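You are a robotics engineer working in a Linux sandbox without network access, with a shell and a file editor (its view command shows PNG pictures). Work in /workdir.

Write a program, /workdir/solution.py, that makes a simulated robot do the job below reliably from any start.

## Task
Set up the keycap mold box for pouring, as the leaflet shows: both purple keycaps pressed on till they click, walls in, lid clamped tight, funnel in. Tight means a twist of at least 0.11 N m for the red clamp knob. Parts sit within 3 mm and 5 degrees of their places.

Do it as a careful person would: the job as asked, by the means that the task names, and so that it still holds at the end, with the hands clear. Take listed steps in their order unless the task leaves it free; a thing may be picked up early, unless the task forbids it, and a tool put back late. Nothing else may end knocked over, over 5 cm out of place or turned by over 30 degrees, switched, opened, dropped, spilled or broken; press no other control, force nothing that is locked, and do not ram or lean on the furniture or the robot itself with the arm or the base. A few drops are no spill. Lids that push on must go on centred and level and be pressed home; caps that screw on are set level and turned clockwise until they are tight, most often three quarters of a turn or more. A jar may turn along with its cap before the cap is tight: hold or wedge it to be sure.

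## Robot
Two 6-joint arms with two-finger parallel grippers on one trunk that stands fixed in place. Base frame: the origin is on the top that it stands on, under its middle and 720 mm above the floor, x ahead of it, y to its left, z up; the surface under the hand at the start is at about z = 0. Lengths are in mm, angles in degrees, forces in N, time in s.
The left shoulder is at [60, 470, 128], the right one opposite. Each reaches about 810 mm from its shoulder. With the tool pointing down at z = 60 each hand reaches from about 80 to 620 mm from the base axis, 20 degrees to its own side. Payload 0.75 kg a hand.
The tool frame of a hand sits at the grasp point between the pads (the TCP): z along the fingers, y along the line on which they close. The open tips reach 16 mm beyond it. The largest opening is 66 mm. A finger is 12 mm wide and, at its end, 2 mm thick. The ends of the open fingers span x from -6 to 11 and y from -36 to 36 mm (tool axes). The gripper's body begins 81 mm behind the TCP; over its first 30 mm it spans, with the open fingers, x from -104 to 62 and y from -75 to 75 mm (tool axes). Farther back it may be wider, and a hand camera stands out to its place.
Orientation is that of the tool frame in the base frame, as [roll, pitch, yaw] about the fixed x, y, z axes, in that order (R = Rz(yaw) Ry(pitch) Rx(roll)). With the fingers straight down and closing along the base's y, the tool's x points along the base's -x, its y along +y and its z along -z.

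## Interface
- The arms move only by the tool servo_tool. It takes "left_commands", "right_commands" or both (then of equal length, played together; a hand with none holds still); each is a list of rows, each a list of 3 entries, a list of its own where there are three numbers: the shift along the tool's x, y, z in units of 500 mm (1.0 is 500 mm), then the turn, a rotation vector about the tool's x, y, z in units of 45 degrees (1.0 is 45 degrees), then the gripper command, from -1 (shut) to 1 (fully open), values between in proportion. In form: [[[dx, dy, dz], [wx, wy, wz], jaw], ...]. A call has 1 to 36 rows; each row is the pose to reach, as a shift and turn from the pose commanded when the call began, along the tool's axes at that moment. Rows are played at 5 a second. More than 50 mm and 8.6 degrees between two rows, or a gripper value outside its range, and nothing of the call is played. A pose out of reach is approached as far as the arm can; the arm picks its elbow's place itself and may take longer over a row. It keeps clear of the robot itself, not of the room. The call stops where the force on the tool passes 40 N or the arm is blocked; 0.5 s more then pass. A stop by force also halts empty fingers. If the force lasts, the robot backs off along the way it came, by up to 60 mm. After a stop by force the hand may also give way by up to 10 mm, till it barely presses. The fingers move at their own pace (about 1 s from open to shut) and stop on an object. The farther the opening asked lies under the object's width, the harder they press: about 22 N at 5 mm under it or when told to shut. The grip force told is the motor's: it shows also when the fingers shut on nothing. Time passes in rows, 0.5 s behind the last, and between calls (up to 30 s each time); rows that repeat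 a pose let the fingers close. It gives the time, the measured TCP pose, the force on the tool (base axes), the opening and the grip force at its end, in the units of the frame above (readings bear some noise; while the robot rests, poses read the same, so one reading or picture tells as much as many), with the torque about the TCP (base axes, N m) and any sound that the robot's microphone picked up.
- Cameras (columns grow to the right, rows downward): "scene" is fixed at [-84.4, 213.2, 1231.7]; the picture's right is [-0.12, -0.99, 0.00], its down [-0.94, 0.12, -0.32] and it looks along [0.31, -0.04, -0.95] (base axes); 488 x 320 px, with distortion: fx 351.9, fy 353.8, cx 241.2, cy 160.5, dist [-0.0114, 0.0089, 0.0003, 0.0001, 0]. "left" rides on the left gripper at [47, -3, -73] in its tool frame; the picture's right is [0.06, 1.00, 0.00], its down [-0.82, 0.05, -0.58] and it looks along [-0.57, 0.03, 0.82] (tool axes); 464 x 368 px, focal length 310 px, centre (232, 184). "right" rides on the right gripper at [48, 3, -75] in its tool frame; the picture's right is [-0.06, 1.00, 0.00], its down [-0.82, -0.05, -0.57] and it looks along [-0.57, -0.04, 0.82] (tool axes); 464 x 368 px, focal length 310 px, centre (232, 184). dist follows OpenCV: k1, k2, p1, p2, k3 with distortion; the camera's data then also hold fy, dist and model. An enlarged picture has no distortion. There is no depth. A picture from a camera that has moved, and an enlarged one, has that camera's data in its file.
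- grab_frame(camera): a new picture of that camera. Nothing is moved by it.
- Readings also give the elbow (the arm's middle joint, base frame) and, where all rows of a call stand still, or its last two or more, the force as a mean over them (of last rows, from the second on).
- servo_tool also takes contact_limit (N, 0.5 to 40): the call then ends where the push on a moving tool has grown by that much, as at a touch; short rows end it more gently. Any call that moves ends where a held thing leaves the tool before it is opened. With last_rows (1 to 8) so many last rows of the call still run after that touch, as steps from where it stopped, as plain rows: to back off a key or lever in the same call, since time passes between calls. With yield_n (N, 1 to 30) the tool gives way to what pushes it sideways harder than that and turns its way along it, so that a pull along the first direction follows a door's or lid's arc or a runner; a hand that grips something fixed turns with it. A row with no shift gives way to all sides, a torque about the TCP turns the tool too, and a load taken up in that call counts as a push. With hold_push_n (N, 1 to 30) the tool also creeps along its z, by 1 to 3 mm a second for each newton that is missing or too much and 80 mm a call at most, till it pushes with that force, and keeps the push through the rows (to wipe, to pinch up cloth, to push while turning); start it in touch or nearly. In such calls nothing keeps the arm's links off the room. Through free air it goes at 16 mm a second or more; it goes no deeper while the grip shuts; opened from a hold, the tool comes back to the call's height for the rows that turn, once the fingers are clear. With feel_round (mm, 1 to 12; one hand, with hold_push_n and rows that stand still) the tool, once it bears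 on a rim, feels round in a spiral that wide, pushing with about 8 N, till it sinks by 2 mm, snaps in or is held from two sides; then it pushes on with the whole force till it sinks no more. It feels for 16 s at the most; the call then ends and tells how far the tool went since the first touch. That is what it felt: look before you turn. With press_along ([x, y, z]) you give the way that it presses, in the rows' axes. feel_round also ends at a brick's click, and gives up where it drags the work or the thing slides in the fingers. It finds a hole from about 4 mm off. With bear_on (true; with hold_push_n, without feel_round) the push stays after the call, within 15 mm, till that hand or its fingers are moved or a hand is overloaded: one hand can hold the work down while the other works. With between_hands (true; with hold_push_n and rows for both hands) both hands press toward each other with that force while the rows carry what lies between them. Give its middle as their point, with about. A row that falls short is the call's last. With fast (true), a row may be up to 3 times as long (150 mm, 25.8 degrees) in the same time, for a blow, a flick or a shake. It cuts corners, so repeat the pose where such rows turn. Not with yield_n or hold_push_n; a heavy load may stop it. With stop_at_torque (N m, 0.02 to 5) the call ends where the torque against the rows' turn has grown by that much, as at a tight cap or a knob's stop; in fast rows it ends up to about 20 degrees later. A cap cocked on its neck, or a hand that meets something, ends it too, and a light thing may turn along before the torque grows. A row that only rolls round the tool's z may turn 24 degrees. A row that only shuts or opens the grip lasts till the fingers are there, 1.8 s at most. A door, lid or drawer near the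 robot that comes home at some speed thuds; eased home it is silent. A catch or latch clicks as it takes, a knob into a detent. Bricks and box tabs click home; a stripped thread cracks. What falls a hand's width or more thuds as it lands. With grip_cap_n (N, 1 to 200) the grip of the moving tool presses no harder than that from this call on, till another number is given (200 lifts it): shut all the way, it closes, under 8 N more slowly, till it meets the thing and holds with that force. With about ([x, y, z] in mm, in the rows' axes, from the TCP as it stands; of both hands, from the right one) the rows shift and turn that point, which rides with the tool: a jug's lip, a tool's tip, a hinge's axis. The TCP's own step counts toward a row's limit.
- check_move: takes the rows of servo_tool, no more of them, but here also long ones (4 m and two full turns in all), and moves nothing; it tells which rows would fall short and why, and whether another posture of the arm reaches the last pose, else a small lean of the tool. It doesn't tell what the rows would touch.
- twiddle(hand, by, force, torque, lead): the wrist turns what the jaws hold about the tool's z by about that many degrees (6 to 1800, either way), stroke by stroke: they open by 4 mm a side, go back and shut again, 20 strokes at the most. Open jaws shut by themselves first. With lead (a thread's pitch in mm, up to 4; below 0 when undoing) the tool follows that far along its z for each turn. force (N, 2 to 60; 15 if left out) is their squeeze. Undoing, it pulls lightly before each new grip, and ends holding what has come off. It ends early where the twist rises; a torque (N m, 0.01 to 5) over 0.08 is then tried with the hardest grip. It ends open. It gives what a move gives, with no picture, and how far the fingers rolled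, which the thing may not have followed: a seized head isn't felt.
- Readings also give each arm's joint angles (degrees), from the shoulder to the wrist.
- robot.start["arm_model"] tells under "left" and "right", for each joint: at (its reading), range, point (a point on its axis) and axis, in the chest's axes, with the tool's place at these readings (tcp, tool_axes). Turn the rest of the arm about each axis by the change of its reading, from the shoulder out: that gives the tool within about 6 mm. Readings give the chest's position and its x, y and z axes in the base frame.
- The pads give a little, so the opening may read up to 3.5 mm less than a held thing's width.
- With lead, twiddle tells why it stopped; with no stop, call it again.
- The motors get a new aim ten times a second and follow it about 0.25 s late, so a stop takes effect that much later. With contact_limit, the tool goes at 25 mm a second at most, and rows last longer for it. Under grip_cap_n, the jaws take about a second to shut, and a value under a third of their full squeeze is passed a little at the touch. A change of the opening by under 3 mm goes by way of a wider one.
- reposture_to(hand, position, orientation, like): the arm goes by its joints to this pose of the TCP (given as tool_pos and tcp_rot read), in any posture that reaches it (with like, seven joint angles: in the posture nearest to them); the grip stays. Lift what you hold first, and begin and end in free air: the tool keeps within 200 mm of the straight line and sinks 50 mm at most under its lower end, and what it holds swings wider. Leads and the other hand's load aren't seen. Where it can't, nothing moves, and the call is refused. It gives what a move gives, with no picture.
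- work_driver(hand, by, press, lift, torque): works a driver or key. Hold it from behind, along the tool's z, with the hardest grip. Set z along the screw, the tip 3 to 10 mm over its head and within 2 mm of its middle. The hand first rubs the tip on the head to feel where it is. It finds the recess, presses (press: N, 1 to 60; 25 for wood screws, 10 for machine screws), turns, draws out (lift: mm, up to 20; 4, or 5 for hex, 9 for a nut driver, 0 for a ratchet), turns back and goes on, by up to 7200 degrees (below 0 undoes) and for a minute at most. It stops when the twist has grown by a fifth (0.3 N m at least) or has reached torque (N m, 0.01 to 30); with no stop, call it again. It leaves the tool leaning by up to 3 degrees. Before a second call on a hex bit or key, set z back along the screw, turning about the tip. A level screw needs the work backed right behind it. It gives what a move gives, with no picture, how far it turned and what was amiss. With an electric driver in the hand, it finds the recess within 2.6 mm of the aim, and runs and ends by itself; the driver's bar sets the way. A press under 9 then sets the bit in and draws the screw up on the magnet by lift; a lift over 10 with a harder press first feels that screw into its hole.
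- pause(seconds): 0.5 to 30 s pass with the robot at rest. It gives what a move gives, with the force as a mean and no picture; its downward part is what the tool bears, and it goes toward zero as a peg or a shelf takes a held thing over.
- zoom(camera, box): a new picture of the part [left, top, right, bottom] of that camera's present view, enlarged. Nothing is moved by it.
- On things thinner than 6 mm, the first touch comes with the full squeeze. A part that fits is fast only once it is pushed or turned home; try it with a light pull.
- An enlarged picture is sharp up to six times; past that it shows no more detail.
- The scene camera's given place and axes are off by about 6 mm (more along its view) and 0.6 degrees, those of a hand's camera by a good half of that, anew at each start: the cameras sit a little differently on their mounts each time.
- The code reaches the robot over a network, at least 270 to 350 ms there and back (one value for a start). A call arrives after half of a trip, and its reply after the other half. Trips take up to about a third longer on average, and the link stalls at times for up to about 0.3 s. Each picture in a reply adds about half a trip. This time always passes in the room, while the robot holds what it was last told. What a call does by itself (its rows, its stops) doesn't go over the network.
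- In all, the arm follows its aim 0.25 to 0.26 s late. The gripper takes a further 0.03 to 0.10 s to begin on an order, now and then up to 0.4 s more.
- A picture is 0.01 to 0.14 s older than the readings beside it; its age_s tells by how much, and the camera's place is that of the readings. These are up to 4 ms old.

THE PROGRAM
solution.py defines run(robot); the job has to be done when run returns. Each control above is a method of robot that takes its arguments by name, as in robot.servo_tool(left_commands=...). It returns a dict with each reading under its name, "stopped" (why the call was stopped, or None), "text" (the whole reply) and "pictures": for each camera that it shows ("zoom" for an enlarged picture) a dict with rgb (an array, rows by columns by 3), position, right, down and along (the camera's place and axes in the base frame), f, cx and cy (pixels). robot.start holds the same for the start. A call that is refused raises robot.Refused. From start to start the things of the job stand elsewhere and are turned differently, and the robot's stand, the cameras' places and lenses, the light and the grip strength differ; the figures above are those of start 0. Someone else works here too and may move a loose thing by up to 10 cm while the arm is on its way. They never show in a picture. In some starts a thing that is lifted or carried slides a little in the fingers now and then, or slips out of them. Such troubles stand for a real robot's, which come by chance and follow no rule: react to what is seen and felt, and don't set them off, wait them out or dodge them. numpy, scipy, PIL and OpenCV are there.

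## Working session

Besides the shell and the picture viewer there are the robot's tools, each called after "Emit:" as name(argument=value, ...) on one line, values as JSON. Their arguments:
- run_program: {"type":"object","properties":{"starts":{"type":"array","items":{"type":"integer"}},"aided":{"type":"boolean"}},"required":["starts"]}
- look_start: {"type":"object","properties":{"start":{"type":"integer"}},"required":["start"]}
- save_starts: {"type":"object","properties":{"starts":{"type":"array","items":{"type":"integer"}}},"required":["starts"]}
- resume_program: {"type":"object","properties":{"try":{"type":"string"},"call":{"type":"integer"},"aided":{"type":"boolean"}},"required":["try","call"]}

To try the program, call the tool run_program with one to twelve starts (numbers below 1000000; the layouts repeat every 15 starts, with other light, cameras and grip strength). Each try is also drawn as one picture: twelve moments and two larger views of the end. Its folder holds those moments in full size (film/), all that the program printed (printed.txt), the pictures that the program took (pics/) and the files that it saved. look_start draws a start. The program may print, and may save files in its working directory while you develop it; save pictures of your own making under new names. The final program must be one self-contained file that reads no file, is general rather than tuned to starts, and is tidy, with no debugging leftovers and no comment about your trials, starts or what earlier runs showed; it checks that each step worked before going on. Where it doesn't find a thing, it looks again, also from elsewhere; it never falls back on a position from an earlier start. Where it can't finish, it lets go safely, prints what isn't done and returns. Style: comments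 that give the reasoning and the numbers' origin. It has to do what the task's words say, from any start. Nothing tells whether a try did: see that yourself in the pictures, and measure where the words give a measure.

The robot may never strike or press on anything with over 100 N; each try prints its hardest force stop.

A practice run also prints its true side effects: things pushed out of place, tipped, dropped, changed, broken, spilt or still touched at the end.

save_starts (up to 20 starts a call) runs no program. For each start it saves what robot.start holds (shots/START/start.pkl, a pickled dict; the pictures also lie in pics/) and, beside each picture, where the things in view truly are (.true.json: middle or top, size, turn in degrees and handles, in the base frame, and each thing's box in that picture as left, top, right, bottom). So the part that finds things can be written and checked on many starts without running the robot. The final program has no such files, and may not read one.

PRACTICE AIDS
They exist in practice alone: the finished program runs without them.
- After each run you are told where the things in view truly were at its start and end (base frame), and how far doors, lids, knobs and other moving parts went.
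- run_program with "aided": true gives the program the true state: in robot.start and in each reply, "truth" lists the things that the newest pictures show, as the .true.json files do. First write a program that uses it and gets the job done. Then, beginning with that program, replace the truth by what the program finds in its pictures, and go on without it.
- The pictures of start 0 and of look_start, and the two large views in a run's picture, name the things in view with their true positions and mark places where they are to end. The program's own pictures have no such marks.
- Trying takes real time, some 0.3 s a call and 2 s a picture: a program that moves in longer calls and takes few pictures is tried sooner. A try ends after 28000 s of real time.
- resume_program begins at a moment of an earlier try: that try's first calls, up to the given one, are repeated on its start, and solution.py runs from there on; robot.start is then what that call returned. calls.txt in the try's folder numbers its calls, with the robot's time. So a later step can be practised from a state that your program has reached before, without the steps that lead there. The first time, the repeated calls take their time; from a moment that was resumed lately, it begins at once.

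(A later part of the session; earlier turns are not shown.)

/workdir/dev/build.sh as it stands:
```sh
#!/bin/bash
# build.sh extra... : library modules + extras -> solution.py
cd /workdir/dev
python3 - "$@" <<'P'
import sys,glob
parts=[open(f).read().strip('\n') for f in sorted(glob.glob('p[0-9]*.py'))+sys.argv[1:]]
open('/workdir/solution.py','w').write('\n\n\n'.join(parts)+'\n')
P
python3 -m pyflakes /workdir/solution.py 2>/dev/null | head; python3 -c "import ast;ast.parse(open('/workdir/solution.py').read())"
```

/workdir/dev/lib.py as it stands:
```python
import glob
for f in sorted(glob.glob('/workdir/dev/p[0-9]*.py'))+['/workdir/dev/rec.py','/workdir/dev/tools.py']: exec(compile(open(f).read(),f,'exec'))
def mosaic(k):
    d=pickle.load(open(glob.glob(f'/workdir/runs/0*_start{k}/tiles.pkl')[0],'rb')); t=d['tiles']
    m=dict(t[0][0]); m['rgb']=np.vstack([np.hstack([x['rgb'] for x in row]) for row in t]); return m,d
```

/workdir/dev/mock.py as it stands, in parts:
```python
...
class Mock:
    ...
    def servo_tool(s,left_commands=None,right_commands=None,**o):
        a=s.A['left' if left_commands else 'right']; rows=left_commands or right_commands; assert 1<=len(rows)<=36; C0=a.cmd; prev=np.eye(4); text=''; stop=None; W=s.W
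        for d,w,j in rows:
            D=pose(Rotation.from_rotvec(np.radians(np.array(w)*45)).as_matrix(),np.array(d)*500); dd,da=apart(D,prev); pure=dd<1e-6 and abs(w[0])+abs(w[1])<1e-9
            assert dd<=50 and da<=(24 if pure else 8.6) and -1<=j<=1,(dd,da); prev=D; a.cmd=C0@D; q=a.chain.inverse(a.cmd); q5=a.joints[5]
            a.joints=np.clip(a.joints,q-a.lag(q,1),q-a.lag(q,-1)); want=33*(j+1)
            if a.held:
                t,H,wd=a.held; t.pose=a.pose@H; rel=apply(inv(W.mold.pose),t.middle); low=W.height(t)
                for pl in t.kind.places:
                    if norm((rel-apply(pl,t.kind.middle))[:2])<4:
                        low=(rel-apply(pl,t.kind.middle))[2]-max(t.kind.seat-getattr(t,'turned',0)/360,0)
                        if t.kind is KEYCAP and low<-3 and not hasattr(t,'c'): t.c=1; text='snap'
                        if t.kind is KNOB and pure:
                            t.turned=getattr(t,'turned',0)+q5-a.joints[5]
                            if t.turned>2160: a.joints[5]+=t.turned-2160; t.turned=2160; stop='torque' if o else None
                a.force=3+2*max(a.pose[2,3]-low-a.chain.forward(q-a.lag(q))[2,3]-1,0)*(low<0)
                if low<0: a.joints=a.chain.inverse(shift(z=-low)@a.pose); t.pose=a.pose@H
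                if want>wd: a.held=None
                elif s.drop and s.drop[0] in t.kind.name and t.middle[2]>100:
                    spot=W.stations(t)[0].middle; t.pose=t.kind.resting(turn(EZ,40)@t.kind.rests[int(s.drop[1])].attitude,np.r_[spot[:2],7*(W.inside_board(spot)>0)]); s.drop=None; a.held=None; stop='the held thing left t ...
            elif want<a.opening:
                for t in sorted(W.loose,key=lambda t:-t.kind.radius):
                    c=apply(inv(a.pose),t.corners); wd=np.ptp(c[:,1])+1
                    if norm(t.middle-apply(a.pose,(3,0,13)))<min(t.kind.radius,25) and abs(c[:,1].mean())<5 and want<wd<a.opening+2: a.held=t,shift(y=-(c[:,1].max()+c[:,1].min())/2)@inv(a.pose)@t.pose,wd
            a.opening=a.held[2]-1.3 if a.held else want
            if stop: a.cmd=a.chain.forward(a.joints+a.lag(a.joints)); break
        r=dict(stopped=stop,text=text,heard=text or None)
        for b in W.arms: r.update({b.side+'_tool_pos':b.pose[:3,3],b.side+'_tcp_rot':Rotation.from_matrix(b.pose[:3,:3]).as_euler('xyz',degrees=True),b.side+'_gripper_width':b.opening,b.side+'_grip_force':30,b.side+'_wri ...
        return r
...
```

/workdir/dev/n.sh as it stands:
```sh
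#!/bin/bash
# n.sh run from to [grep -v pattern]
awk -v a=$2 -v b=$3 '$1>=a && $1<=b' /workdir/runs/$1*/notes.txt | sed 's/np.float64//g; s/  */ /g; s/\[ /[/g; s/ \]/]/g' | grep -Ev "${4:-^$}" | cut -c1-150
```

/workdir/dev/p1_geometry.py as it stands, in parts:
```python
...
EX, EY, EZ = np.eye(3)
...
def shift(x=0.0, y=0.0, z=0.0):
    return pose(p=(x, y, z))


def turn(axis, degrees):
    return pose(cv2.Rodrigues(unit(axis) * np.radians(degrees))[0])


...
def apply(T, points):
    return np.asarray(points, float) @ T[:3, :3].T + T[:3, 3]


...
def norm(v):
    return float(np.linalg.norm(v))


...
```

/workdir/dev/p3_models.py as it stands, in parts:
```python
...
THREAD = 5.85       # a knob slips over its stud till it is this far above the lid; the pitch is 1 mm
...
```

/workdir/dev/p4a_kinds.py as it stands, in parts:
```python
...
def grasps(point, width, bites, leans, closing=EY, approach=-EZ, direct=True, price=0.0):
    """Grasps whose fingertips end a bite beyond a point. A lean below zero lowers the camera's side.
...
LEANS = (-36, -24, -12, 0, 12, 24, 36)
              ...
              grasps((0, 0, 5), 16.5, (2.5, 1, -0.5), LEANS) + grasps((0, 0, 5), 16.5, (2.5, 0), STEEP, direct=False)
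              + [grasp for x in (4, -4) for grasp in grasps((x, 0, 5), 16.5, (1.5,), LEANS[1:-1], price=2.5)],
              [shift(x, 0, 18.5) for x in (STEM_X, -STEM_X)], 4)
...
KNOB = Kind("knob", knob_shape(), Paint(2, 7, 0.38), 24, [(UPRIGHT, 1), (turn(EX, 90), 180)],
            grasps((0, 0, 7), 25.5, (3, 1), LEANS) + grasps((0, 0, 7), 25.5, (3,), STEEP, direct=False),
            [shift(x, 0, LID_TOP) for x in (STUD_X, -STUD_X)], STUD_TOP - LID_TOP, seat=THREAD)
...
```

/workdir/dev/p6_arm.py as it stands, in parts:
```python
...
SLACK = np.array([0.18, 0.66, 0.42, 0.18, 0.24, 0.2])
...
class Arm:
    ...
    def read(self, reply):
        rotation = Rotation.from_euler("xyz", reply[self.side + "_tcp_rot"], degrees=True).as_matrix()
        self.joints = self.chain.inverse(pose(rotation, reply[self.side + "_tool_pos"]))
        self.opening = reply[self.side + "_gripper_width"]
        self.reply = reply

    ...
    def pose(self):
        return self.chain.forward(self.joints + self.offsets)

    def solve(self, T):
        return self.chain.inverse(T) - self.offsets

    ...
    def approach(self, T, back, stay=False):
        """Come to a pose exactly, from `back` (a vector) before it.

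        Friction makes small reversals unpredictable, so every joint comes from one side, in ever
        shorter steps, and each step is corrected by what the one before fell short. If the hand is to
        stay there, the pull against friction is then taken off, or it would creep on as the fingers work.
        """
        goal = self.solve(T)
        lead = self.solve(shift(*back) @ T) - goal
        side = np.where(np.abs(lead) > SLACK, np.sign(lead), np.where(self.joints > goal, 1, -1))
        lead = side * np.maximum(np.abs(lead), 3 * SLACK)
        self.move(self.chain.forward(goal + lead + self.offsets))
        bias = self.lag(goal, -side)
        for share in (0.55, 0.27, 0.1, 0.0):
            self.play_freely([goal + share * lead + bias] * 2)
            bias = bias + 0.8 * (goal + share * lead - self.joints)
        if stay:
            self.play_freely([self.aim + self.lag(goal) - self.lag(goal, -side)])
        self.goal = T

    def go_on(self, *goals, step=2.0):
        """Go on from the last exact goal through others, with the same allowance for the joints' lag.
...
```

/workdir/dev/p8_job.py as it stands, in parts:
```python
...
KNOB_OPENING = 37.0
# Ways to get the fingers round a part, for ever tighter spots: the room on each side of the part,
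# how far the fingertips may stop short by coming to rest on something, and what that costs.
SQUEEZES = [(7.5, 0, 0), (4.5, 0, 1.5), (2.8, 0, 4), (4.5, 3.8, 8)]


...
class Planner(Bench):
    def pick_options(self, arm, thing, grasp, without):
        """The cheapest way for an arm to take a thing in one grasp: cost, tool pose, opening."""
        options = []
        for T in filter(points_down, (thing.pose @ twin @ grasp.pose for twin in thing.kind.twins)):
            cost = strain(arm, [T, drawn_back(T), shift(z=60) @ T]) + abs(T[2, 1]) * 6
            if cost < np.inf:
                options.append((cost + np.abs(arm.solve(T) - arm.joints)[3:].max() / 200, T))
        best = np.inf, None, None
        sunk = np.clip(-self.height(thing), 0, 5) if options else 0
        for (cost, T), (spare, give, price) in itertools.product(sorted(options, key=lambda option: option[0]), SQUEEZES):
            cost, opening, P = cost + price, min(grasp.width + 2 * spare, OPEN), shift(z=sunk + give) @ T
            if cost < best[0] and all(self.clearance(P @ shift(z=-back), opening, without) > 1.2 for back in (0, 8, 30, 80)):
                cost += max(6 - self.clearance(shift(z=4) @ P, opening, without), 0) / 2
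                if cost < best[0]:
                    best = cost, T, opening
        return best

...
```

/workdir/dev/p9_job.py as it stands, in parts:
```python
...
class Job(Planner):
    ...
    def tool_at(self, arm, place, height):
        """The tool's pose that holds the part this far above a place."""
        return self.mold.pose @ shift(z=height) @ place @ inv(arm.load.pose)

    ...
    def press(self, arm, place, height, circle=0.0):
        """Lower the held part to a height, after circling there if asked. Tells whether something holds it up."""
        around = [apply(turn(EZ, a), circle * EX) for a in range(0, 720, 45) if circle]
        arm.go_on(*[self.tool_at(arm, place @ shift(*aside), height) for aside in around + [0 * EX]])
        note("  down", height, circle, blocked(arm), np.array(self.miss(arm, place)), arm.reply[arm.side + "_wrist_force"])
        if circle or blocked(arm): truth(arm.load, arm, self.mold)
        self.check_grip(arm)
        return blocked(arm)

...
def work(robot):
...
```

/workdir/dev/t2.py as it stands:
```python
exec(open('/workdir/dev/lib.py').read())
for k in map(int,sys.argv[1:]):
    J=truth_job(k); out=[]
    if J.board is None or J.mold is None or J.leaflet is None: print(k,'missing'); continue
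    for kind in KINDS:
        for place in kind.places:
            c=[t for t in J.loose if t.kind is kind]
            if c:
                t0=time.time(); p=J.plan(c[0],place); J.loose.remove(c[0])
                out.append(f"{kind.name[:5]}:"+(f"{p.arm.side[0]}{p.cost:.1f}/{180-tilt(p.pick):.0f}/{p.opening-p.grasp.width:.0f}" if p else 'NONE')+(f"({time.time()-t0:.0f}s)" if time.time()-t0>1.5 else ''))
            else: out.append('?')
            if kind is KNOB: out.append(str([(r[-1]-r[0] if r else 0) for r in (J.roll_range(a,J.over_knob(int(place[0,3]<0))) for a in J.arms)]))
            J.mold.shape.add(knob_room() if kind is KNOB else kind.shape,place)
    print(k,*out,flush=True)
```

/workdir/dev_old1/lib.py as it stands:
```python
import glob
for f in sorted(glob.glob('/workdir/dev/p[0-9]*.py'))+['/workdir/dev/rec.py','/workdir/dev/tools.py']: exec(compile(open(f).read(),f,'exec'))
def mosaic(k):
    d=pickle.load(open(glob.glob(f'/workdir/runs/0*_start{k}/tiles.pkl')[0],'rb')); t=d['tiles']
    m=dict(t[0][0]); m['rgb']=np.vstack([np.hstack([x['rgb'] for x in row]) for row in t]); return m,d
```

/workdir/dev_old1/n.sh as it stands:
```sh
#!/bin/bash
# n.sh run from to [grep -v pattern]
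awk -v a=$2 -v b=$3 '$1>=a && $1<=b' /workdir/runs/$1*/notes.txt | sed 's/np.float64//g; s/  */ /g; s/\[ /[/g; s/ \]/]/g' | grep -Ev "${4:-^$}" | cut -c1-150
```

```bash
cd /workdir/dev && pkill -f mock.py; cat > /workdir/dev/ed.py <<'EOF'
def sub(path, pairs):
    path = '/workdir/dev/' + path
    s = open(path).read()
    for a, b in pairs:
        assert s.count(a) == 1, (path, s.count(a), a[:70])
        s = s.replace(a, b)
    open(path, 'w').write(s)
EOF
python3 - <<'EOF'
from ed import sub
sub('p8_job.py', [
('''# Ways to get the fingers round a part, for ever tighter spots: the room on each side of the part,
# how far the fingertips may stop short by coming to rest on something, and what that costs.
SQUEEZES = [(7.5, 0, 0), (4.5, 0, 1.5), (2.8, 0, 4), (4.5, 3.8, 8)]
''', '''# Ways to get the fingers round a part, for ever tighter spots: the room on each side of the part, how far
# the fingertips may stop short by coming to rest on something, their least gap to others, and the cost.
SQUEEZES = [(7.5, 0, 1.2, 0), (4.5, 0, 1.2, 1.5), (2.8, 0, 1.2, 4), (2.8, 0, -0.5, 8), (3.5, 3.8, 0, 10)]
'''),
('''        for (cost, T), (spare, give, price) in itertools.product(sorted(options, key=lambda option: option[0]), SQUEEZES):
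''', '''        options.sort(key=lambda option: option[0])
        for (cost, T), (spare, give, gap, price) in itertools.product(options, SQUEEZES):
'''),
('opening, without) > 1.2 for back', 'opening, without) > gap for back'),
])
sub('p4a_kinds.py', [
('grasps((x, 0, 5), 16.5, (1.5,), LEANS[1:-1], price=2.5)', 'grasps((x, 0, 5), 16.5, (1.5, 0), LEANS[1:-1], price=2.5)'),
])
EOF
./build.sh rec.py; (OMP_NUM_THREADS=1 timeout 560 python3 mock.py 1 > /tmp/m1.txt 2>&1 &) ; OMP_NUM_THREADS=1 timeout 500 python3 t2.py 1 5 14;  OMP_NUM_THREADS=1 timeout 480 python3 mock.py 11; cat /tmp/m1.txt
```

```text
1 keyca:l13.7/0/6(8s) keyca:l2.4/12/15 long :l0.8/0/15 long :l0.8/0/15 short:l1.6/0/15 short:l1.6/0/15 lid:l1.2/12/10 knob:l0.2/0/15 [320, 0] knob:l0.2/0/15 [320, 0] funne:l0.2/0/15
5 keyca:l12.3/34/6(7s) keyca:l3.3/24/15(2s) long :l0.8/0/15 long :l0.8/0/15 short:l1.8/0/15 short:l1.7/0/15 lid:l1.2/12/10 knob:l0.5/0/15 [320, 0] knob:l0.4/12/15 [320, 0] funne:l0.3/0/15
14 keyca:l0.4/0/15 keyca:l2.1/29/15 long :l0.9/0/15 long :l0.9/0/15 short:l1.7/0/15 short:l1.7/0/15 lid:l0.4/0/10 knob:l0.8/0/15 [320, 0] knob:l0.9/12/15 [320, 0] funne:l0.2/0/15
! the knob is stiff, but not down on the lid; ! the knob is stiff, but not down on the lid; ! the knob is stiff, but not down on the lid; Stopped, as the knob is stiff, but not down on the lid. Not done: knobs tight, funnel in place

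time 241
long wall [-0.1 23.2 31. ] short wall [43.9 -0.7 31. ] long wall [ -0.3 -24.6  31. ] short wall [-44.2  -0.3  31. ] lid [-1.5 -0.8 51. ] funnel [407.8 117.1  17. ] keycap [-15.2  -0.1  25.9] knob [-67.1  -1.6  62.5] keycap [14.9 -0.6 25.9] knob [67.2 -0.2 66.6] ! the knob is stiff, but not down on the lid; ! the knob is stiff, but not down on the lid; ! the knob wasn't where it had been; Stopped, as the knob wasn't where it had been. Not done: knobs tight, funnel in place

time 198
long wall [  0.  -23.7  31. ] short wall [-43.9   0.3  31. ] long wall [ 0.1 24.1 31. ] short wall [44.1  0.1 31. ] lid [ 1.   0.3 51. ] funnel [ -34.4 -122.    21. ] keycap [-14.9   0.2  25.9] knob [-67.5  -0.2  66.6] keycap [15.1  0.1 25.9] knob [64.4 -1.7 66.7] 
```

```bash
cd /workdir/dev && grep -n -A60 "  knob 0" /tmp/mock1/notes.txt | grep -v "located\|v[0-9][0-9][0-9]" | cut -c1-170 | head -70; head -40 /tmp/mock1/notes.txt | cut -c1-250 | grep -v "v0"
```

```text
354:383   knob 0 left -160 160 7.51 [0, 0]
355-392   gripped 24.94 [ 0. -0.  0. -0. -0.  0.]
356-395   stroke 319.8 True -0.0 24.94 3.0
357-400   gripped 24.93 [ 0.5  -0.66  0.9  -0.19 -0.15 -0.4 ]
358-402   stroke 319.6 True -0.0 24.93 3
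359-406   gripped 24.36 [ 0.49 -0.65  1.79 -0.19 -0.15 -0.4 ]
360-408   stroke 319.6 True -0.0 24.36 3
363-413   in place 0.96 254 [-0.05 -0.29  8.69  0.11 -0.28 -0.  ]
365:413   knob 0 left -160 160 8.69 [np.float64(958.9994666932953), 0]
366-422   gripped 25.02 [ 0. -0.  0. -0. -0.  0.]
367-425   stroke 319.8 True -0.0 25.02 3
368-430   gripped 24.86 [ 0.5  -0.66  0.9  -0.19 -0.15 -0.4 ]
369-432   stroke 319.6 True -0.0 24.86 3
370-436   gripped 24.38 [ 0.49 -0.65  1.79 -0.19 -0.15 -0.4 ]
371-438   stroke 319.6 True -0.0 24.38 3
374-443   in place 0.98 255 [-0.32 -0.8   8.76  0.41 -0.35 -0.  ]
376:443   knob 0 left -160 160 8.76 [np.float64(958.9996773412718), 0]
377-452   gripped 25.0 [ 0. -0.  0. -0. -0.  0.]
378-455 STOP torque
379-455   stroke 242.0 False 0.3 25.0 3
382-460   in place 0.91 254 [ 0.18 -1.27  7.85  0.67 -0.33 -0.  ]
384:460   knob 0 left -160 160 7.85 [np.float64(242.00085596543323), 0]
385-467   gripped 24.71 [ 0. -0.  0. -0. -0. -0.]
386-469   fine 0.3 -1.95 3
387-470   fine 0.3 -3.95 3
390-476   in place 0.98 255 [ 0.48 -0.14  8.01 -0.22  0.62 -0.  ]
392-476   knob 1 left -160 160 8.01 [np.float64(242.0008559654333), 0]
393-484   gripped 24.91 [-0.  0. -0.  0.  0.  0.]
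394-487   stroke 319.8 True -0.0 24.91 3.0
395-492   gripped 24.3 [ 0.34 -0.75  0.89 -0.22 -0.1  -0.4 ]
396-494   stroke 319.6 True -0.0 24.3 3
397-498   gripped 24.98 [ 0.34 -0.75  1.78 -0.22 -0.1  -0.4 ]
398-500   stroke 319.6 True -0.0 24.98 3
401-506   in place 0.93 254 [-0.2   0.06  6.12  0.08  0.17 -0.  ]
403-506   knob 1 left -160 160 6.12 [np.float64(242.0008559654333), np.float64(959.0004950127654)]
404-514   gripped 24.85 [-0.  0. -0.  0.  0.  0.]
405-516   stroke 319.8 True -0.0 24.85 3
406-520   gripped 24.37 [-0.    0.    0.89  0.   -0.   -0.4 ]
407-522   stroke 319.6 True -0.0 24.37 3
408-526   gripped 24.98 [-0.    0.01  1.78  0.   -0.   -0.4 ]
409-528   stroke 251.2 True -0.0 24.98 3
412-533   in place 0.96 255 [-0.37 -0.51  8.24  0.09 -0.45 -0.  ]
414:533   knob 0 left -160 160 8.24 [np.float64(242.0008559654333), np.float64(1849.6)]
415-542   gripped 24.76 [ 0. -0.  0. -0. -0.  0.]
416-544 STOP torque
417-544   stroke -0.0 False 0.3 24.76 3
420-549   in place 0.93 255 [-0.91 -0.95  9.48  0.64 -0.31 -0.  ]
422:549   knob 0 left -160 160 9.48 [np.float64(-8.526512829121202e-14), np.float64(1849.6)]
423-556   gripped 24.44 [ 0. -0.  0. -0. -0.  0.]
424-558   fine 0.3 -1.95 3
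425-559   fine 0.3 -3.95 3
428-565   in place 0.99 165 [-1.51 -0.16  9.85  0.14 -1.37  0.  ]
432-567   in place 0.96 264 [ 0.02 -0.71  7.71  0.47  0.55  0.  ]
434-567 TROUBLE the knob is stiff, but not down on the lid
437-569   in place 0.93 255 [-1.15 -0.21 10.27  0.57 -0.14 -0.  ]
439:569   knob 0 left -160 160 10.27 [np.float64(1.4210854715202004e-13), np.float64(1849.6)]
440-578   gripped 24.48 [ 0. -0.  0. -0. -0.  0.]
441-580 STOP torque
442-580   stroke 0.0 False 0.3 24.48 3
445-585   in place 0.75 255 [-1.35 -1.35 11.27  1.22 -0.11  0.  ]
447:585   knob 0 left -160 160 11.27 [np.float64(5.684341886080802e-14), np.float64(1849.6)]
448-592   gripped 24.61 [ 0. -0.  0. -0. -0.  0.]
449-594   fine 0.3 -0.15 3
450-595   fine 0.3 -0.15 3
453-601   in place 0.79 165 [-2.22 -0.13  7.46  0.1  -2.03  0.  ]
457-603   in place 0.95 264 [-0.17 -0.95  8.59  0.3   0.19  0.  ]
459-603 TROUBLE the knob is stiff, but not down on the lid
462-605   in place 0.81 254 [-1.84 -0.11 11.61  0.38 -0.08  0.  ]
464:605   knob 0 left -160 160 11.61 [np.float64(3.8002730612830646), np.float64(1849.6)]
465-614   gripped 24.35 [ 0. -0.  0. -0. -0.  0.]
1 mount left 1.0 [-0.73  1.92 -0.9  -0.18  0.25 -0.27]
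2 mount right 1.0 [-1.71 -1.65  0.57 -0.07 -0.15  0.37]
11 survey [0.95, 0.75, 0.9] [('keycap', np.float64(0.56), 1), ('keycap', np.float64(0.56), 1), ('long wall', np.float64(0.77), 5), ('long wall', np.float64(0.74), 4), ('short wall', np.float64(0.78), 4), ('short wall', np.float64(0.6), 4), ('lid', 0.
13   view right False 0.99 550 [ 1.04 -2.87 -1.61  0.6   2.76  0.41]
15   view right False 0.96 746 [-1.97  1.5   1.45  0.58 -0.65  0.13]
17   view right False 0.99 697 [ 2.   -1.41 -0.94 -1.11 -1.55 -0.84]
19   view right False 0.99 688 [ 0.48 -0.69  1.55 -0.46 -0.08 -0.3 ]
21   view right False 0.99 660 [ 0.29  0.89  0.93 -0.26 -1.39  0.11]
23   view right False 0.99 482 [ 0.39  0.66 -0.47  0.33  0.29  0.04]
25   view right True 0.79 1515 [ 0.12 -0.29  1.48 -0.16 -0.38 -0.09]
27   view right True 0.86 1812 [-0.14  0.22  0.23  0.08  0.01 -0.1 ]
27 calibrated right [1.47 1.66 0.56 0.96 1.5  0.94 0.2  0.22] [array([0., 0., 0., 0., 0., 0.]), array([ 0.01, -0.11,  0.06,  0.01,  0.01, -0.1 ])] [(array([243.27, 149.85,   7.25]), 0.1), (array([311.91, -58.27,  14.52]), 0.3)] [array([ 1.12, -2.17])
31   view left True 0.87 1508 [-0.38  0.28 -0.6  -0.08  0.13  0.07]
33   view left True 0.85 1847 [ 0.15 -0.12 -0.02  0.09 -0.17 -0.02]
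35   view left True 0.87 1532 [-0.13 -0.8  -0.37  0.02 -0.11 -0.06]
37   view left True 0.84 1728 [-0.29 -0.12  0.56  0.07  0.14  0.02]
39   view left True 0.82 1707 [-0.26 -0.16  0.16 -0.05  0.22  0.03]
41   view left True 0.82 1694 [-0.12 -0.   -0.05 -0.12  0.11  0.06]
43   view left False 0.99 557 [-0.96  3.19  2.95  0.63  3.94 -0.09]
45   view left False 0.99 419 [ 0.25  0.29 -3.1  -0.25 -0.03  0.14]
45 calibrated left [1.41 1.66 0.48 0.93 1.61 0.96 0.36 0.33 0.38 0.39 0.75 0.25 0.36 0.35 2.22 1.58] [array([ 0.02, -0.12, -0.02, -0.01,  0.05,  0.01]), array([-0.01, -0.12,  0.09, -0.  ,  0.  , -0.12])] [(array([242.99, 149.79,   7.42]), 0.1), (arra
45 ===== keycap
```

```bash
cd /workdir/dev && python3 - <<'EOF'
from ed import sub
sub('mock.py', [
("                if want>wd: a.held=None", "                if getattr(t,'turned',0)>0: t.pose=W.mold.pose@min(t.kind.places,key=lambda pl:norm(pl[:3,3]-rel))@shift(z=max(THREAD-t.turned/360,0))\n                if want>wd: a.held=None"),
("if t.kind is KNOB and pure:", "if t.kind is KNOB and pure and want<wd:"),
])
EOF
(OMP_NUM_THREADS=1 timeout 560 python3 mock.py 3 knob:1 > /tmp/m1.txt 2>&1 &) ; OMP_NUM_THREADS=1 timeout 520 python3 mock.py 11; sleep 20; cat /tmp/m1.txt
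```

```text
The mold box is ready for pouring.

time 267
long wall [-0.1 23.2 31. ] short wall [43.9 -0.7 31. ] long wall [ -0.3 -24.6  31. ] short wall [-44.2  -0.3  31. ] lid [-1.5 -0.8 51. ] funnel [-0.5 -1.  64. ] keycap [-15.2  -0.1  25.9] knob [-68.   -0.   60.7] keycap [14.9 -0.6 25.9] knob [68.  -0.  60.7] 
```

```bash
sleep 45; cat /tmp/m1.txt; tail -3 /tmp/mock3/notes.txt | cut -c1-200; grep -c . /tmp/mock3/notes.txt; grep "TROUBLE\|=====" /tmp/mock3/notes.txt
```

```text
1037   down 5.0 0.0 False [ 2.01 12.76] [0, 0, np.int64(3)]
1038   down 0.0 0.0 False [2.34 9.6 ] [0, 0, np.int64(3)]
1039   down -5.0 0.0 False [2.71 6.61] [0, 0, np.int64(3)]
978
47 ===== keycap
103 ===== keycap
138 ===== long wall
```

```bash
grep -A40 "===== long wall" /tmp/mock3/notes.txt | cut -c1-200; pkill -f mock.py
```

```text
138 ===== long wall
141 v049 long wall [np.float64(0.63), np.float64(0.79)]
142 v050 long wall [np.float64(0.73), np.float64(0.71)]
142   free 0.89 327 [-0.06  0.59  0.71  0.53 -0.03  0.07] tilt 0.16 z 7.99
142   level 7.0 0.89 [-0.01  0.11 -0.    0.31  0.04  0.01] z 7.28
142   leaning 0.89 [ 0.01 -0.11 -0.13 -0.1   0.01 -0.01] tilt 0.5
146   free 0.85 320 [-0.01 -0.02  0.41 -0.17 -0.04  0.03] tilt 0.26 z 7.68
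146   level 7.0 0.81 [-0.05 -0.13  0.16 -0.06  0.03 -0.  ] z 7.44
146   leaning 0.82 [-0.07 -0.49 -0.05 -0.53  0.08 -0.05] tilt 0.61
146 v051 close 0.81
146 pick long wall left 1.2 score 0.81 lean 12.14 tilt 0.14 height 0.34 [-0.03 -0.09  0.15 -0.06  0.03 -0.  ]
152   at [-0.  0. -0.  0.  0. -0.]
153   grip 4.91 30 [-0.  0. -0.  0.  0. -0.]
156   in hand 0.86 322 [ 0.14  0.01 -0.44 -0.07  0.02  0.01] opening 4.91
156 v052 held 0.86
158   in hand 0.87 322 [ 0.12  0.01 -0.4  -0.06  0.01  0.  ] opening 4.91
158 v053 held 0.87
158   located 0.88 1027 [ 1.79  0.37  0.28 -0.27  0.4   0.41] free 0.89 
158 v054 located 0.88
164   in hand 0.86 322 [ 0.12  0.01 -0.4  -0.06  0.01  0.  ] opening 4.91
164 v055 held 0.86
164   located 0.84 919 [ 0.21  0.03  0.2   0.14 -0.22 -0.22] free 0.85 
164 v056 located 0.84
164   lined up [ 0.26 36.9 ]
165   down 31.0 0.0 False [ 0.22 32.51] [0, 0, np.int64(3)]
166   down 29.0 0.0 False [ 0.27 30.84] [0, 0, np.int64(3)]
167   down 27.0 0.0 False [ 0.33 29.2 ] [0, 0, np.int64(3)]
168   down 25.0 0.0 False [ 0.4 27.6] [0, 0, np.int64(3)]
169   down 23.0 0.0 False [ 0.47 26.02] [0, 0, np.int64(3)]
170   down 20.0 0.0 False [ 0.6  23.73] [0, 0, np.int64(3)]
171   down 15.0 0.0 False [ 0.86 20.06] [0, 0, np.int64(3)]
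172   down 10.0 0.0 False [ 1.17 16.57] [0, 0, np.int64(3)]
173   down 5.0 0.0 False [ 1.53 13.27] [0, 0, np.int64(3)]
174   down 0.0 0.0 False [ 1.93 10.17] [0, 0, np.int64(3)]
175   down -5.0 0.0 False [2.39 7.23] [0, 0, np.int64(3)]
178   in hand 0.86 323 [ 0.12  0.01 -0.4  -0.05  0.02  0.  ] opening 4.91
178 v057 held 0.86
178   located 0.86 997 [-0.23 -0.06 -0.1  -0.15  0.18  0.18] free 0.87 
178 v058 located 0.86
184   in hand 0.86 322 [ 0.12  0.01 -0.4  -0.06  0.01  0.  ] opening 4.91
184 v059 held 0.86
```

```bash
cd /workdir && python3 - <<'EOF'
import glob,re
import numpy as np
for f in sorted(glob.glob('runs/017_*/notes.txt')):
    kind=''
    for l in open(f):
        if '=====' in l: kind=l.split('=====')[1].strip()
        m=re.match(r'(\d+)\s+down (\S+) (\S+) (\S+) \[\s*(\S+)\s+(\S+)\s*\] \[(.*)\]',l)
        if m:
            short=float(m[4]); F=[float(x) for x in m[7].split(',')]
            if short>2 and F[2]<7: print(f[9:17],kind,l.strip()[:110])
EOF
```

```text
start10/ lid 303   down 16.0 2.5 3.07 [ 1.69 19.11] [0.1, -3.2, 6.9]
start2/n keycap 124   down -3 0.0 2.43 [ 0.64 -0.57] [-1.3, 1.9, 6.5]
start3/n long wall 140   down 29.0 0 2.09 [ 0.55 31.07] [0.8, -6.2, 5.0]
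start3/n short wall 281   down 29.0 0 2.5 [ 0.35 31.5 ] [6.0, -15.2, 1.2]
start3/n short wall 282   down 29.0 2.5 8.54 [ 1.03 37.51] [-0.9, 1.2, -1.8]
start3/n short wall 292   down 31.0 0 3.84 [ 0.7  34.82] [4.1, -12.1, 0.3]
start3/n short wall 293   down 31.0 2.5 6.31 [ 2.01 37.31] [0.6, -0.8, -2.1]
start3/n short wall 315   down 31.0 0 5.18 [ 1.51 36.14] [6.0, -15.5, 1.6]
start3/n short wall 316   down 31.0 2.5 5.86 [ 0.65 36.84] [0.3, -0.3, -1.6]
```

```bash
cd /workdir && dev/n.sh 017_start3 268 345 "v0|v1|located|in hand" | cut -c1-170; python3 - <<'EOF'
import pickle,numpy as np
np.set_printoptions(precision=2,suppress=True,linewidth=200)
L=pickle.load(open('/workdir/runs/017_start3/log.pkl','rb'))
for e in L:
    if 272<=e['n']<=294 and 'left_joint angles' in e['r']: print(e['n'],np.array(e['r']['left_joint angles']),e['r']['left_tool_pos'],e['r']['left_wrist_force'])
EOF
```

```text
273 slid? 0.83 234 [0.23 0.16 -0.96 -0.02 -0.98 -0.36]
273 TRUE rel [41.01 0.28 69.] yaw -90.0 tilt 1 base [201.0, -52.0, 38.0] 1.0 2 est rel [-42.65 0.13 66.46]
273 lined up [1.68 35.67]
279 slid? 0.83 234 [0.26 0.15 -0.99 -0.02 -0.95 -0.38]
279 TRUE rel [42.01 0.27 71.] yaw -90.0 tilt 1 base [201.0, -52.0, 38.0] 1.0 2 est rel [-42.88 -0.1 68.21]
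279 lined up [1.06 37.08]
280 down 31.0 0 1.01 [0.64 32.02] [6.8, -19.8, 1.3]
281 down 29.0 0 2.5 [0.35 31.5] [6.0, -15.2, 1.2]
281 TRUE rel [42.01 0.27 65.] yaw -90.0 tilt 1 base [201.0, -52.0, 38.0] 1.0 2 est rel [-43.94 -0.35 62.5]
282 down 29.0 2.5 8.54 [1.03 37.51] [-0.9, 1.2, -1.8]
282 TRUE rel [41.99 -0.73 71.] yaw -90.0 tilt 2 base [201.0, -52.0, 38.0] 1.0 2 est rel [-44.57 0.52 68.51]
285 slid? 0.82 235 [0.33 0.13 -1.06 0.01 -0.89 -0.32]
285 TRUE rel [41.99 -0.73 102.] yaw -90.0 tilt 1 base [201.0, -52.0, 38.0] 1.0 2 est rel [-44.55 1.02 99.21]
291 slid? 0.82 234 [0.26 0.15 -1.03 -0.02 -1.03 -0.39]
291 TRUE rel [42.01 0.27 71.] yaw -90.0 tilt 1 base [201.0, -52.0, 38.0] 1.0 2 est rel [-43.45 -0.07 68.25]
291 lined up [0.57 37.1]
292 down 31.0 0 3.84 [0.7 34.82] [4.1, -12.1, 0.3]
292 TRUE rel [41.99 -0.73 69.] yaw -90.0 tilt 1 base [201.0, -52.0, 38.0] 1.0 2 est rel [-44.46 0.36 65.82]
293 down 31.0 2.5 6.31 [2.01 37.31] [0.6, -0.8, -2.1]
293 TRUE rel [40.99 -0.72 71.] yaw -90.0 tilt 2 base [201.0, -52.0, 38.0] 1.0 2 est rel [-42.96 1.48 68.31]
296 slid? 0.84 235 [0.32 0.13 -1.07 0. -0.91 -0.32]
296 TRUE rel [42.98 -1.75 100.] yaw -90.0 tilt 1 base [201.0, -52.0, 38.0] 1.0 2 est rel [-45.47 2.99 97.47]
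302 slid? 0.82 234 [0.25 0.14 -1.04 0. -1.04 -0.41]
302 TRUE rel [41.98 -1.73 71.] yaw -90.0 tilt 1 base [201.0, -52.0, 38.0] 1.0 2 est rel [-42.75 1.86 69.04]
302 lined up [1.28 37.69]
308 slid? 0.82 234 [0.26 0.14 -1.03 0.01 -0.97 -0.41]
308 TRUE rel [40.96 -2.72 71.] yaw -90.0 tilt 1 base [201.0, -52.0, 38.0] 1.0 2 est rel [-42.75 3.3 67.78]
308 lined up [1.93 37.01]
314 slid? 0.82 234 [0.24 0.15 -0.98 0.01 -0.96 -0.4]
314 TRUE rel [40.98 -1.72 72.] yaw -90.0 tilt 1 base [201.0, -52.0, 38.0] 1.0 2 est rel [-42.96 2. 69.26]
314 lined up [1.46 38.01]
315 down 31.0 0 5.18 [1.51 36.14] [6.0, -15.5, 1.6]
315 TRUE rel [42.96 -2.75 70.] yaw -90.0 tilt 2 base [201.0, -52.0, 38.0] 1.0 2 est rel [-44.83 2.87 67.14]
316 down 31.0 2.5 5.86 [0.65 36.84] [0.3, -0.3, -1.6]
316 TRUE rel [42.98 -1.75 71.] yaw -90.0 tilt 2 base [201.0, -52.0, 38.0] 1.0 2 est rel [-44.47 1.88 67.84]
319 slid? 0.84 235 [0.33 0.14 -1.08 -0. -0.86 -0.33]
319 TRUE rel [44.03 1.23 104.] yaw -90.0 tilt 1 base [201.0, -52.0, 38.0] 1.0 2 est rel [-46.04 -1.13 100.85]
325 slid? 0.84 235 [0.28 0.18 -1.02 -0.05 -0.93 -0.32]
325 TRUE rel [41.05 2.28 71.] yaw -90.0 tilt 1 base [201.0, -52.0, 38.0] 1.0 2 est rel [-42.31 -1.87 68.66]
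325 lined up [1.78 37.6]
331 slid? 0.82 234 [0.24 0.14 -0.97 0.01 -0.96 -0.38]
331 TRUE rel [43.05 2.25 69.] yaw -90.0 tilt 1 base [201.0, -52.0, 38.0] 1.0 2 est rel [-43.83 -1.69 66.11]
331 lined up [0.01 35.06]
332 down 31.0 0 0.45 [1.25 31.42] [4.2, -12.4, 11.1]
333 down 29.0 0 2.35 [1.56 31.31] [2.8, -10.5, 10.9]
333 TRUE rel [43.05 2.25 65.] yaw -90.0 tilt 1 base [201.0, -52.0, 38.0] 1.0 1 est rel [-45.45 -1.44 62.31]
334 down 29.0 2.5 -1.32 [1.19 27.67] [0.0, -0.6, 1.9]
334 TRUE rel [43.01 -0.5 61.] yaw -91.0 tilt 1 base [201.0, -50.0, 38.0] 2.0 2 est rel [-45.12 -1.89 58.67]
335 down 27.0 0 -0.72 [1.13 26.27] [1.5, -5.2, 4.1]
336 down 25.0 0 -0.01 [1.28 24.96] [1.3, -5.0, 3.9]
337 down 23.0 0 0.48 [1.17 23.47] [1.6, -5.8, 3.9]
338 down -5.0 0 3.68 [1.4 -1.35] [0.2, 1.1, 8.1]
338 TRUE rel [44.01 -0.54 33.] yaw -91.0 tilt 1 base [201.0, -51.0, 38.0] 2.0 1 est rel [-45.25 -1.45 29.65]
344 in place 0.77 172 [0.06 -0.02 1.01 0.02 0.14 -0.17]
344 ===== lid
272 [ 71.   44.2   0.   47.5   1.2  87.3 -13.5] [236.7, -56.7, 92.8] [-5.8, 17.3, -3.8]
274 [ 71.6  45.5   0.   44.3   1.9  90.4 -14.1] [228.7, -59.0, 96.6] [-3.9, 13.1, -1.2]
275 [ 71.   45.6   0.   45.2   1.6  89.6 -13.8] [235.5, -56.5, 92.1] [7.4, -21.4, 1.2]
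276 [ 71.   44.8   0.   46.3   1.5  88.3 -13.5] [236.1, -57.3, 93.5] [7.7, -21.4, 1.1]
277 [ 71.   44.4   0.   46.9   1.4  87.5 -13.5] [236.6, -57.6, 93.8] [7.0, -21.1, 1.7]
278 [ 71.   44.3   0.   47.2   1.2  87.5 -13.2] [236.9, -56.8, 93.7] [7.4, -21.7, 0.7]
280 [ 71.   44.2   0.   48.3   1.1  86.4 -13.2] [237.3, -56.3, 89.1] [6.8, -19.8, 1.3]
281 [ 71.   44.1   0.   48.5   1.1  86.1 -13.2] [237.5, -56.5, 88.6] [6.0, -15.2, 1.2]
282 [ 71.   43.5   0.   48.5   1.1  86.1 -13.3] [237.9, -57.1, 94.7] [-0.9, 1.2, -1.8]
283 [ 71.   44.4   0.   44.9   1.1  89.8 -13.3] [237.5, -56.7, 105.0] [-5.5, 16.7, -2.7]
284 [ 70.8  45.3   0.   39.2   1.6  94.6 -13.9] [238.1, -57.5, 125.4] [-6.2, 18.1, -3.8]
286 [ 70.3  46.3   0.   44.3   2.   90.3 -14.1] [240.7, -54.8, 89.4] [1.5, -4.1, 3.6]
287 [ 70.6  45.7   0.   45.5   1.8  89.1 -13.9] [238.3, -55.8, 88.9] [7.1, -21.3, 1.7]
288 [ 70.9  44.5   0.   47.    1.2  87.8 -13.7] [238.1, -55.8, 93.0] [6.5, -20.9, 1.7]
289 [ 70.9  44.2   0.   47.4   1.3  87.4 -13.3] [237.9, -56.3, 93.5] [4.3, -11.8, -1.2]
290 [ 70.9  44.2   0.   47.3   1.3  87.4 -13.3] [237.7, -56.4, 93.7] [3.4, -10.7, -1.7]
292 [ 70.9  44.1   0.   47.9   1.3  86.6 -13.3] [237.9, -57.0, 91.9] [4.1, -12.1, 0.3]
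293 [ 71.   43.7   0.   48.1   1.3  86.4 -13.1] [236.3, -58.0, 94.4] [0.6, -0.8, -2.1]
294 [ 71.   44.3   0.   45.    1.4  89.5 -13.5] [236.4, -57.7, 105.4] [-5.5, 16.0, -3.3]
```

```bash
cd /workdir/dev && python3 - <<'EOF'
from ed import sub
sub('p6_arm.py', [
('''        Friction makes small reversals unpredictable, so every joint comes from one side, in ever
        shorter steps, and each step is corrected by what the one before fell short. If the hand is to
        stay there, the pull against friction is then taken off, or it would creep on as the fingers work.
''', '''        Friction makes small reversals unpredictable, so every joint comes from one side, in ever
        shorter steps, and each step is corrected by what the one before fell short. If the hand is to
        go on from there, each joint arrives the way that it will go on. If it is to stay, the pull
        against friction is taken off, or it would creep on as the fingers work.
'''),
('''        side = np.where(np.abs(lead) > SLACK, np.sign(lead), np.where(self.joints > goal, 1, -1))
        lead = side * np.maximum(np.abs(lead), 3 * SLACK)
''', '''        trend = lead if stay else goal - self.solve(shift(*(-2 * back)) @ T)
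        side = np.where(trend > [0, SLACK[1], 0, 0, 0, 0], 1, -1)       # in doubt, the shoulder comes from above
        lead = side * np.maximum(side * lead, 3 * SLACK)
'''),
])
EOF
./build.sh rec.py; (OMP_NUM_THREADS=1 timeout 560 python3 mock.py 3 knob:1 > /tmp/m1.txt 2>&1 &) ; OMP_NUM_THREADS=1 timeout 520 python3 mock.py 12; sleep 20; cat /tmp/m1.txt; grep -A45 "===== long wall" /tmp/mock3/notes.txt | grep "down\|lined" | cut -c1-200
```

```text
The mold box is ready for pouring.

time 228
long wall [-0.6 23.8 31. ] short wall [43.8  0.4 31. ] long wall [ -0.2 -23.8  31. ] short wall [-44.1  -0.1  31. ] lid [-0.8  0.  51. ] funnel [-0.4 -0.1 64. ] keycap [14.7  0.2 25.9] knob [68.   0.  60.7] keycap [-15.6  -0.1  25.9] knob [-68.    0.   60.7] 160   lined up [ 0.85 37.18]
161   down 31.0 0.0 False [ 3.62 30.8 ] [0, 0, np.int64(3)]
162   down 29.0 0.0 False [ 3.51 28.8 ] [0, 0, np.int64(3)]
163   down 27.0 0.0 False [ 3.4  26.81] [0, 0, np.int64(3)]
164   down 25.0 0.0 False [ 3.29 24.82] [0, 0, np.int64(3)]
165   down 23.0 0.0 False [ 3.18 22.82] [0, 0, np.int64(3)]
166   down 20.0 0.0 False [ 3.01 19.83] [0, 0, np.int64(3)]
167   down 15.0 0.0 False [ 2.73 14.84] [0, 0, np.int64(3)]
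168   down 10.0 0.0 False [2.45 9.86] [0, 0, np.float64(3.0)]
169   down 5.0 0.0 False [2.18 4.87] [0, 0, np.float64(3.0)]
170   down 0.0 0.0 False [2.  1.8] [0, 0, np.float64(26.78639017175817)]
171   down -5.0 0.0 True [1.99 1.8 ] [0, 0, np.float64(36.76424359454819)]
172   down -5.0 2.5 True [2.48 1.78] [0, 0, np.float64(36.76424359454819)]
203   lined up [ 0.23 36.29]
204   down 31.0 0.0 False [ 0.03 31.  ] [0, 0, np.int64(3)]
205   down 29.0 0.0 False [ 0. 29.] [0, 0, np.int64(3)]
206   down 27.0 0.0 False [ 0. 27.] [0, 0, np.int64(3)]
207   down 25.0 0.0 False [ 0. 25.] [0, 0, np.int64(3)]
208   down 23.0 0.0 False [ 0. 23.] [0, 0, np.int64(3)]
209   down 20.0 0.0 False [ 0. 20.] [0, 0, np.int64(3)]
210   down 15.0 0.0 False [ 0. 15.] [0, 0, np.int64(3)]
211   down 10.0 0.0 False [ 0. 10.] [0, 0, np.int64(3)]
212   down 5.0 0.0 False [0. 5.] [0, 0, np.float64(3.0)]
213   down 0.0 0.0 False [0.02 0.47] [0, 0, np.float64(21.314173608569803)]
214   down -5.0 0.0 True [0.26 0.45] [0, 0, np.float64(31.28881021571891)]
```

```bash
cd /workdir/dev && cat /tmp/m1.txt; grep "TROUBLE\|=====" /tmp/mock3/notes.txt | tr '\n' ';'; pkill -f mock.py; python3 - <<'EOF'
from ed import sub
sub('p9_job.py', [
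('''        around = [apply(turn(EZ, a), circle * EX) for a in range(0, 720, 45) if circle]
        arm.go_on(*[self.tool_at(arm, place @ shift(*aside), height) for aside in around + [0 * EX]])
''', '''        around = [apply(turn(EZ, a), circle * EX) for a in range(0, 720, 45) if circle]
        feet = apply(self.mold.pose @ shift(z=height) @ place, around + [0 * EX])
        # The tool keeps its attitude: a degree's turn back through the joints' slack would put it 3 mm off.
        attitude = arm.goal[:3, :3]
        arm.go_on(*[pose(attitude, foot - attitude @ arm.load.pose[:3, 3]) for foot in feet])
'''),
])
EOF
./build.sh rec.py; (OMP_NUM_THREADS=1 timeout 560 python3 mock.py 3 knob:1 > /tmp/m1.txt 2>&1 &) ; OMP_NUM_THREADS=1 timeout 520 python3 mock.py 5; sleep 60; cat /tmp/m1.txt; grep -h "down 2[93]\|down 31" /tmp/mock[35]/notes.txt | cut -c1-60 | awk '{print $6,$7}' | tr '\n' ';'
```

```text
! the right arm was stopped on its way (the held thing left the tool); ! the knob isn't where it was; The mold box is ready for pouring.

time 479
long wall [ 1.4 23.9 31. ] short wall [42.3 -2.1 31. ] long wall [  3.1 -23.3  31. ] short wall [-44.5   0.7  31. ] lid [ 1.3 -0.7 51. ] funnel [ 1.9 -0.8 64. ] keycap [16.4 -0.1 25.9] knob [-68.    0.   60.7] keycap [-13.4  -0.1  25.9] knob [68.   0.  60.7] 47 ===== keycap;103 ===== keycap;135 ===== long wall;178 ===== long wall;220 ===== short wall;262 ===== short wall;304 ===== lid;342 ===== knob;359 TROUBLE the right arm was stopped on its way (the held thing left the tool);408 TROUBLE the knob isn't where it was;446 ===== knob;741 ===== funnel;The mold box is ready for pouring.

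time 221
long wall [-0.3 23.8 31. ] short wall [43.8 -0.3 31. ] long wall [ -0.3 -24.1  31. ] short wall [-44.1  -0.3  31. ] lid [-1.4 -0.3 51. ] funnel [-1.8 -0.8 64. ] keycap [-15.1  -0.1  25.9] knob [-68.   -0.   60.7] keycap [15.  -0.  25.9] knob [68.   0.  60.7] [ 0.43;[ 0.33;[ 0.07;[ 0.1;[ 0.1;[ 0.1;[ 0.08;[ 0.08;[ 0.07;[ 0.1;[ 0.1;[ 0.1;[ 0.02;[ 0.02;[ 0.02;[ 0.06;[ 0.06;[ 0.06;[ 0.07;[ 0.06;[ 0.04;[ 0.09;[ 0.08;[ 0.07;
```

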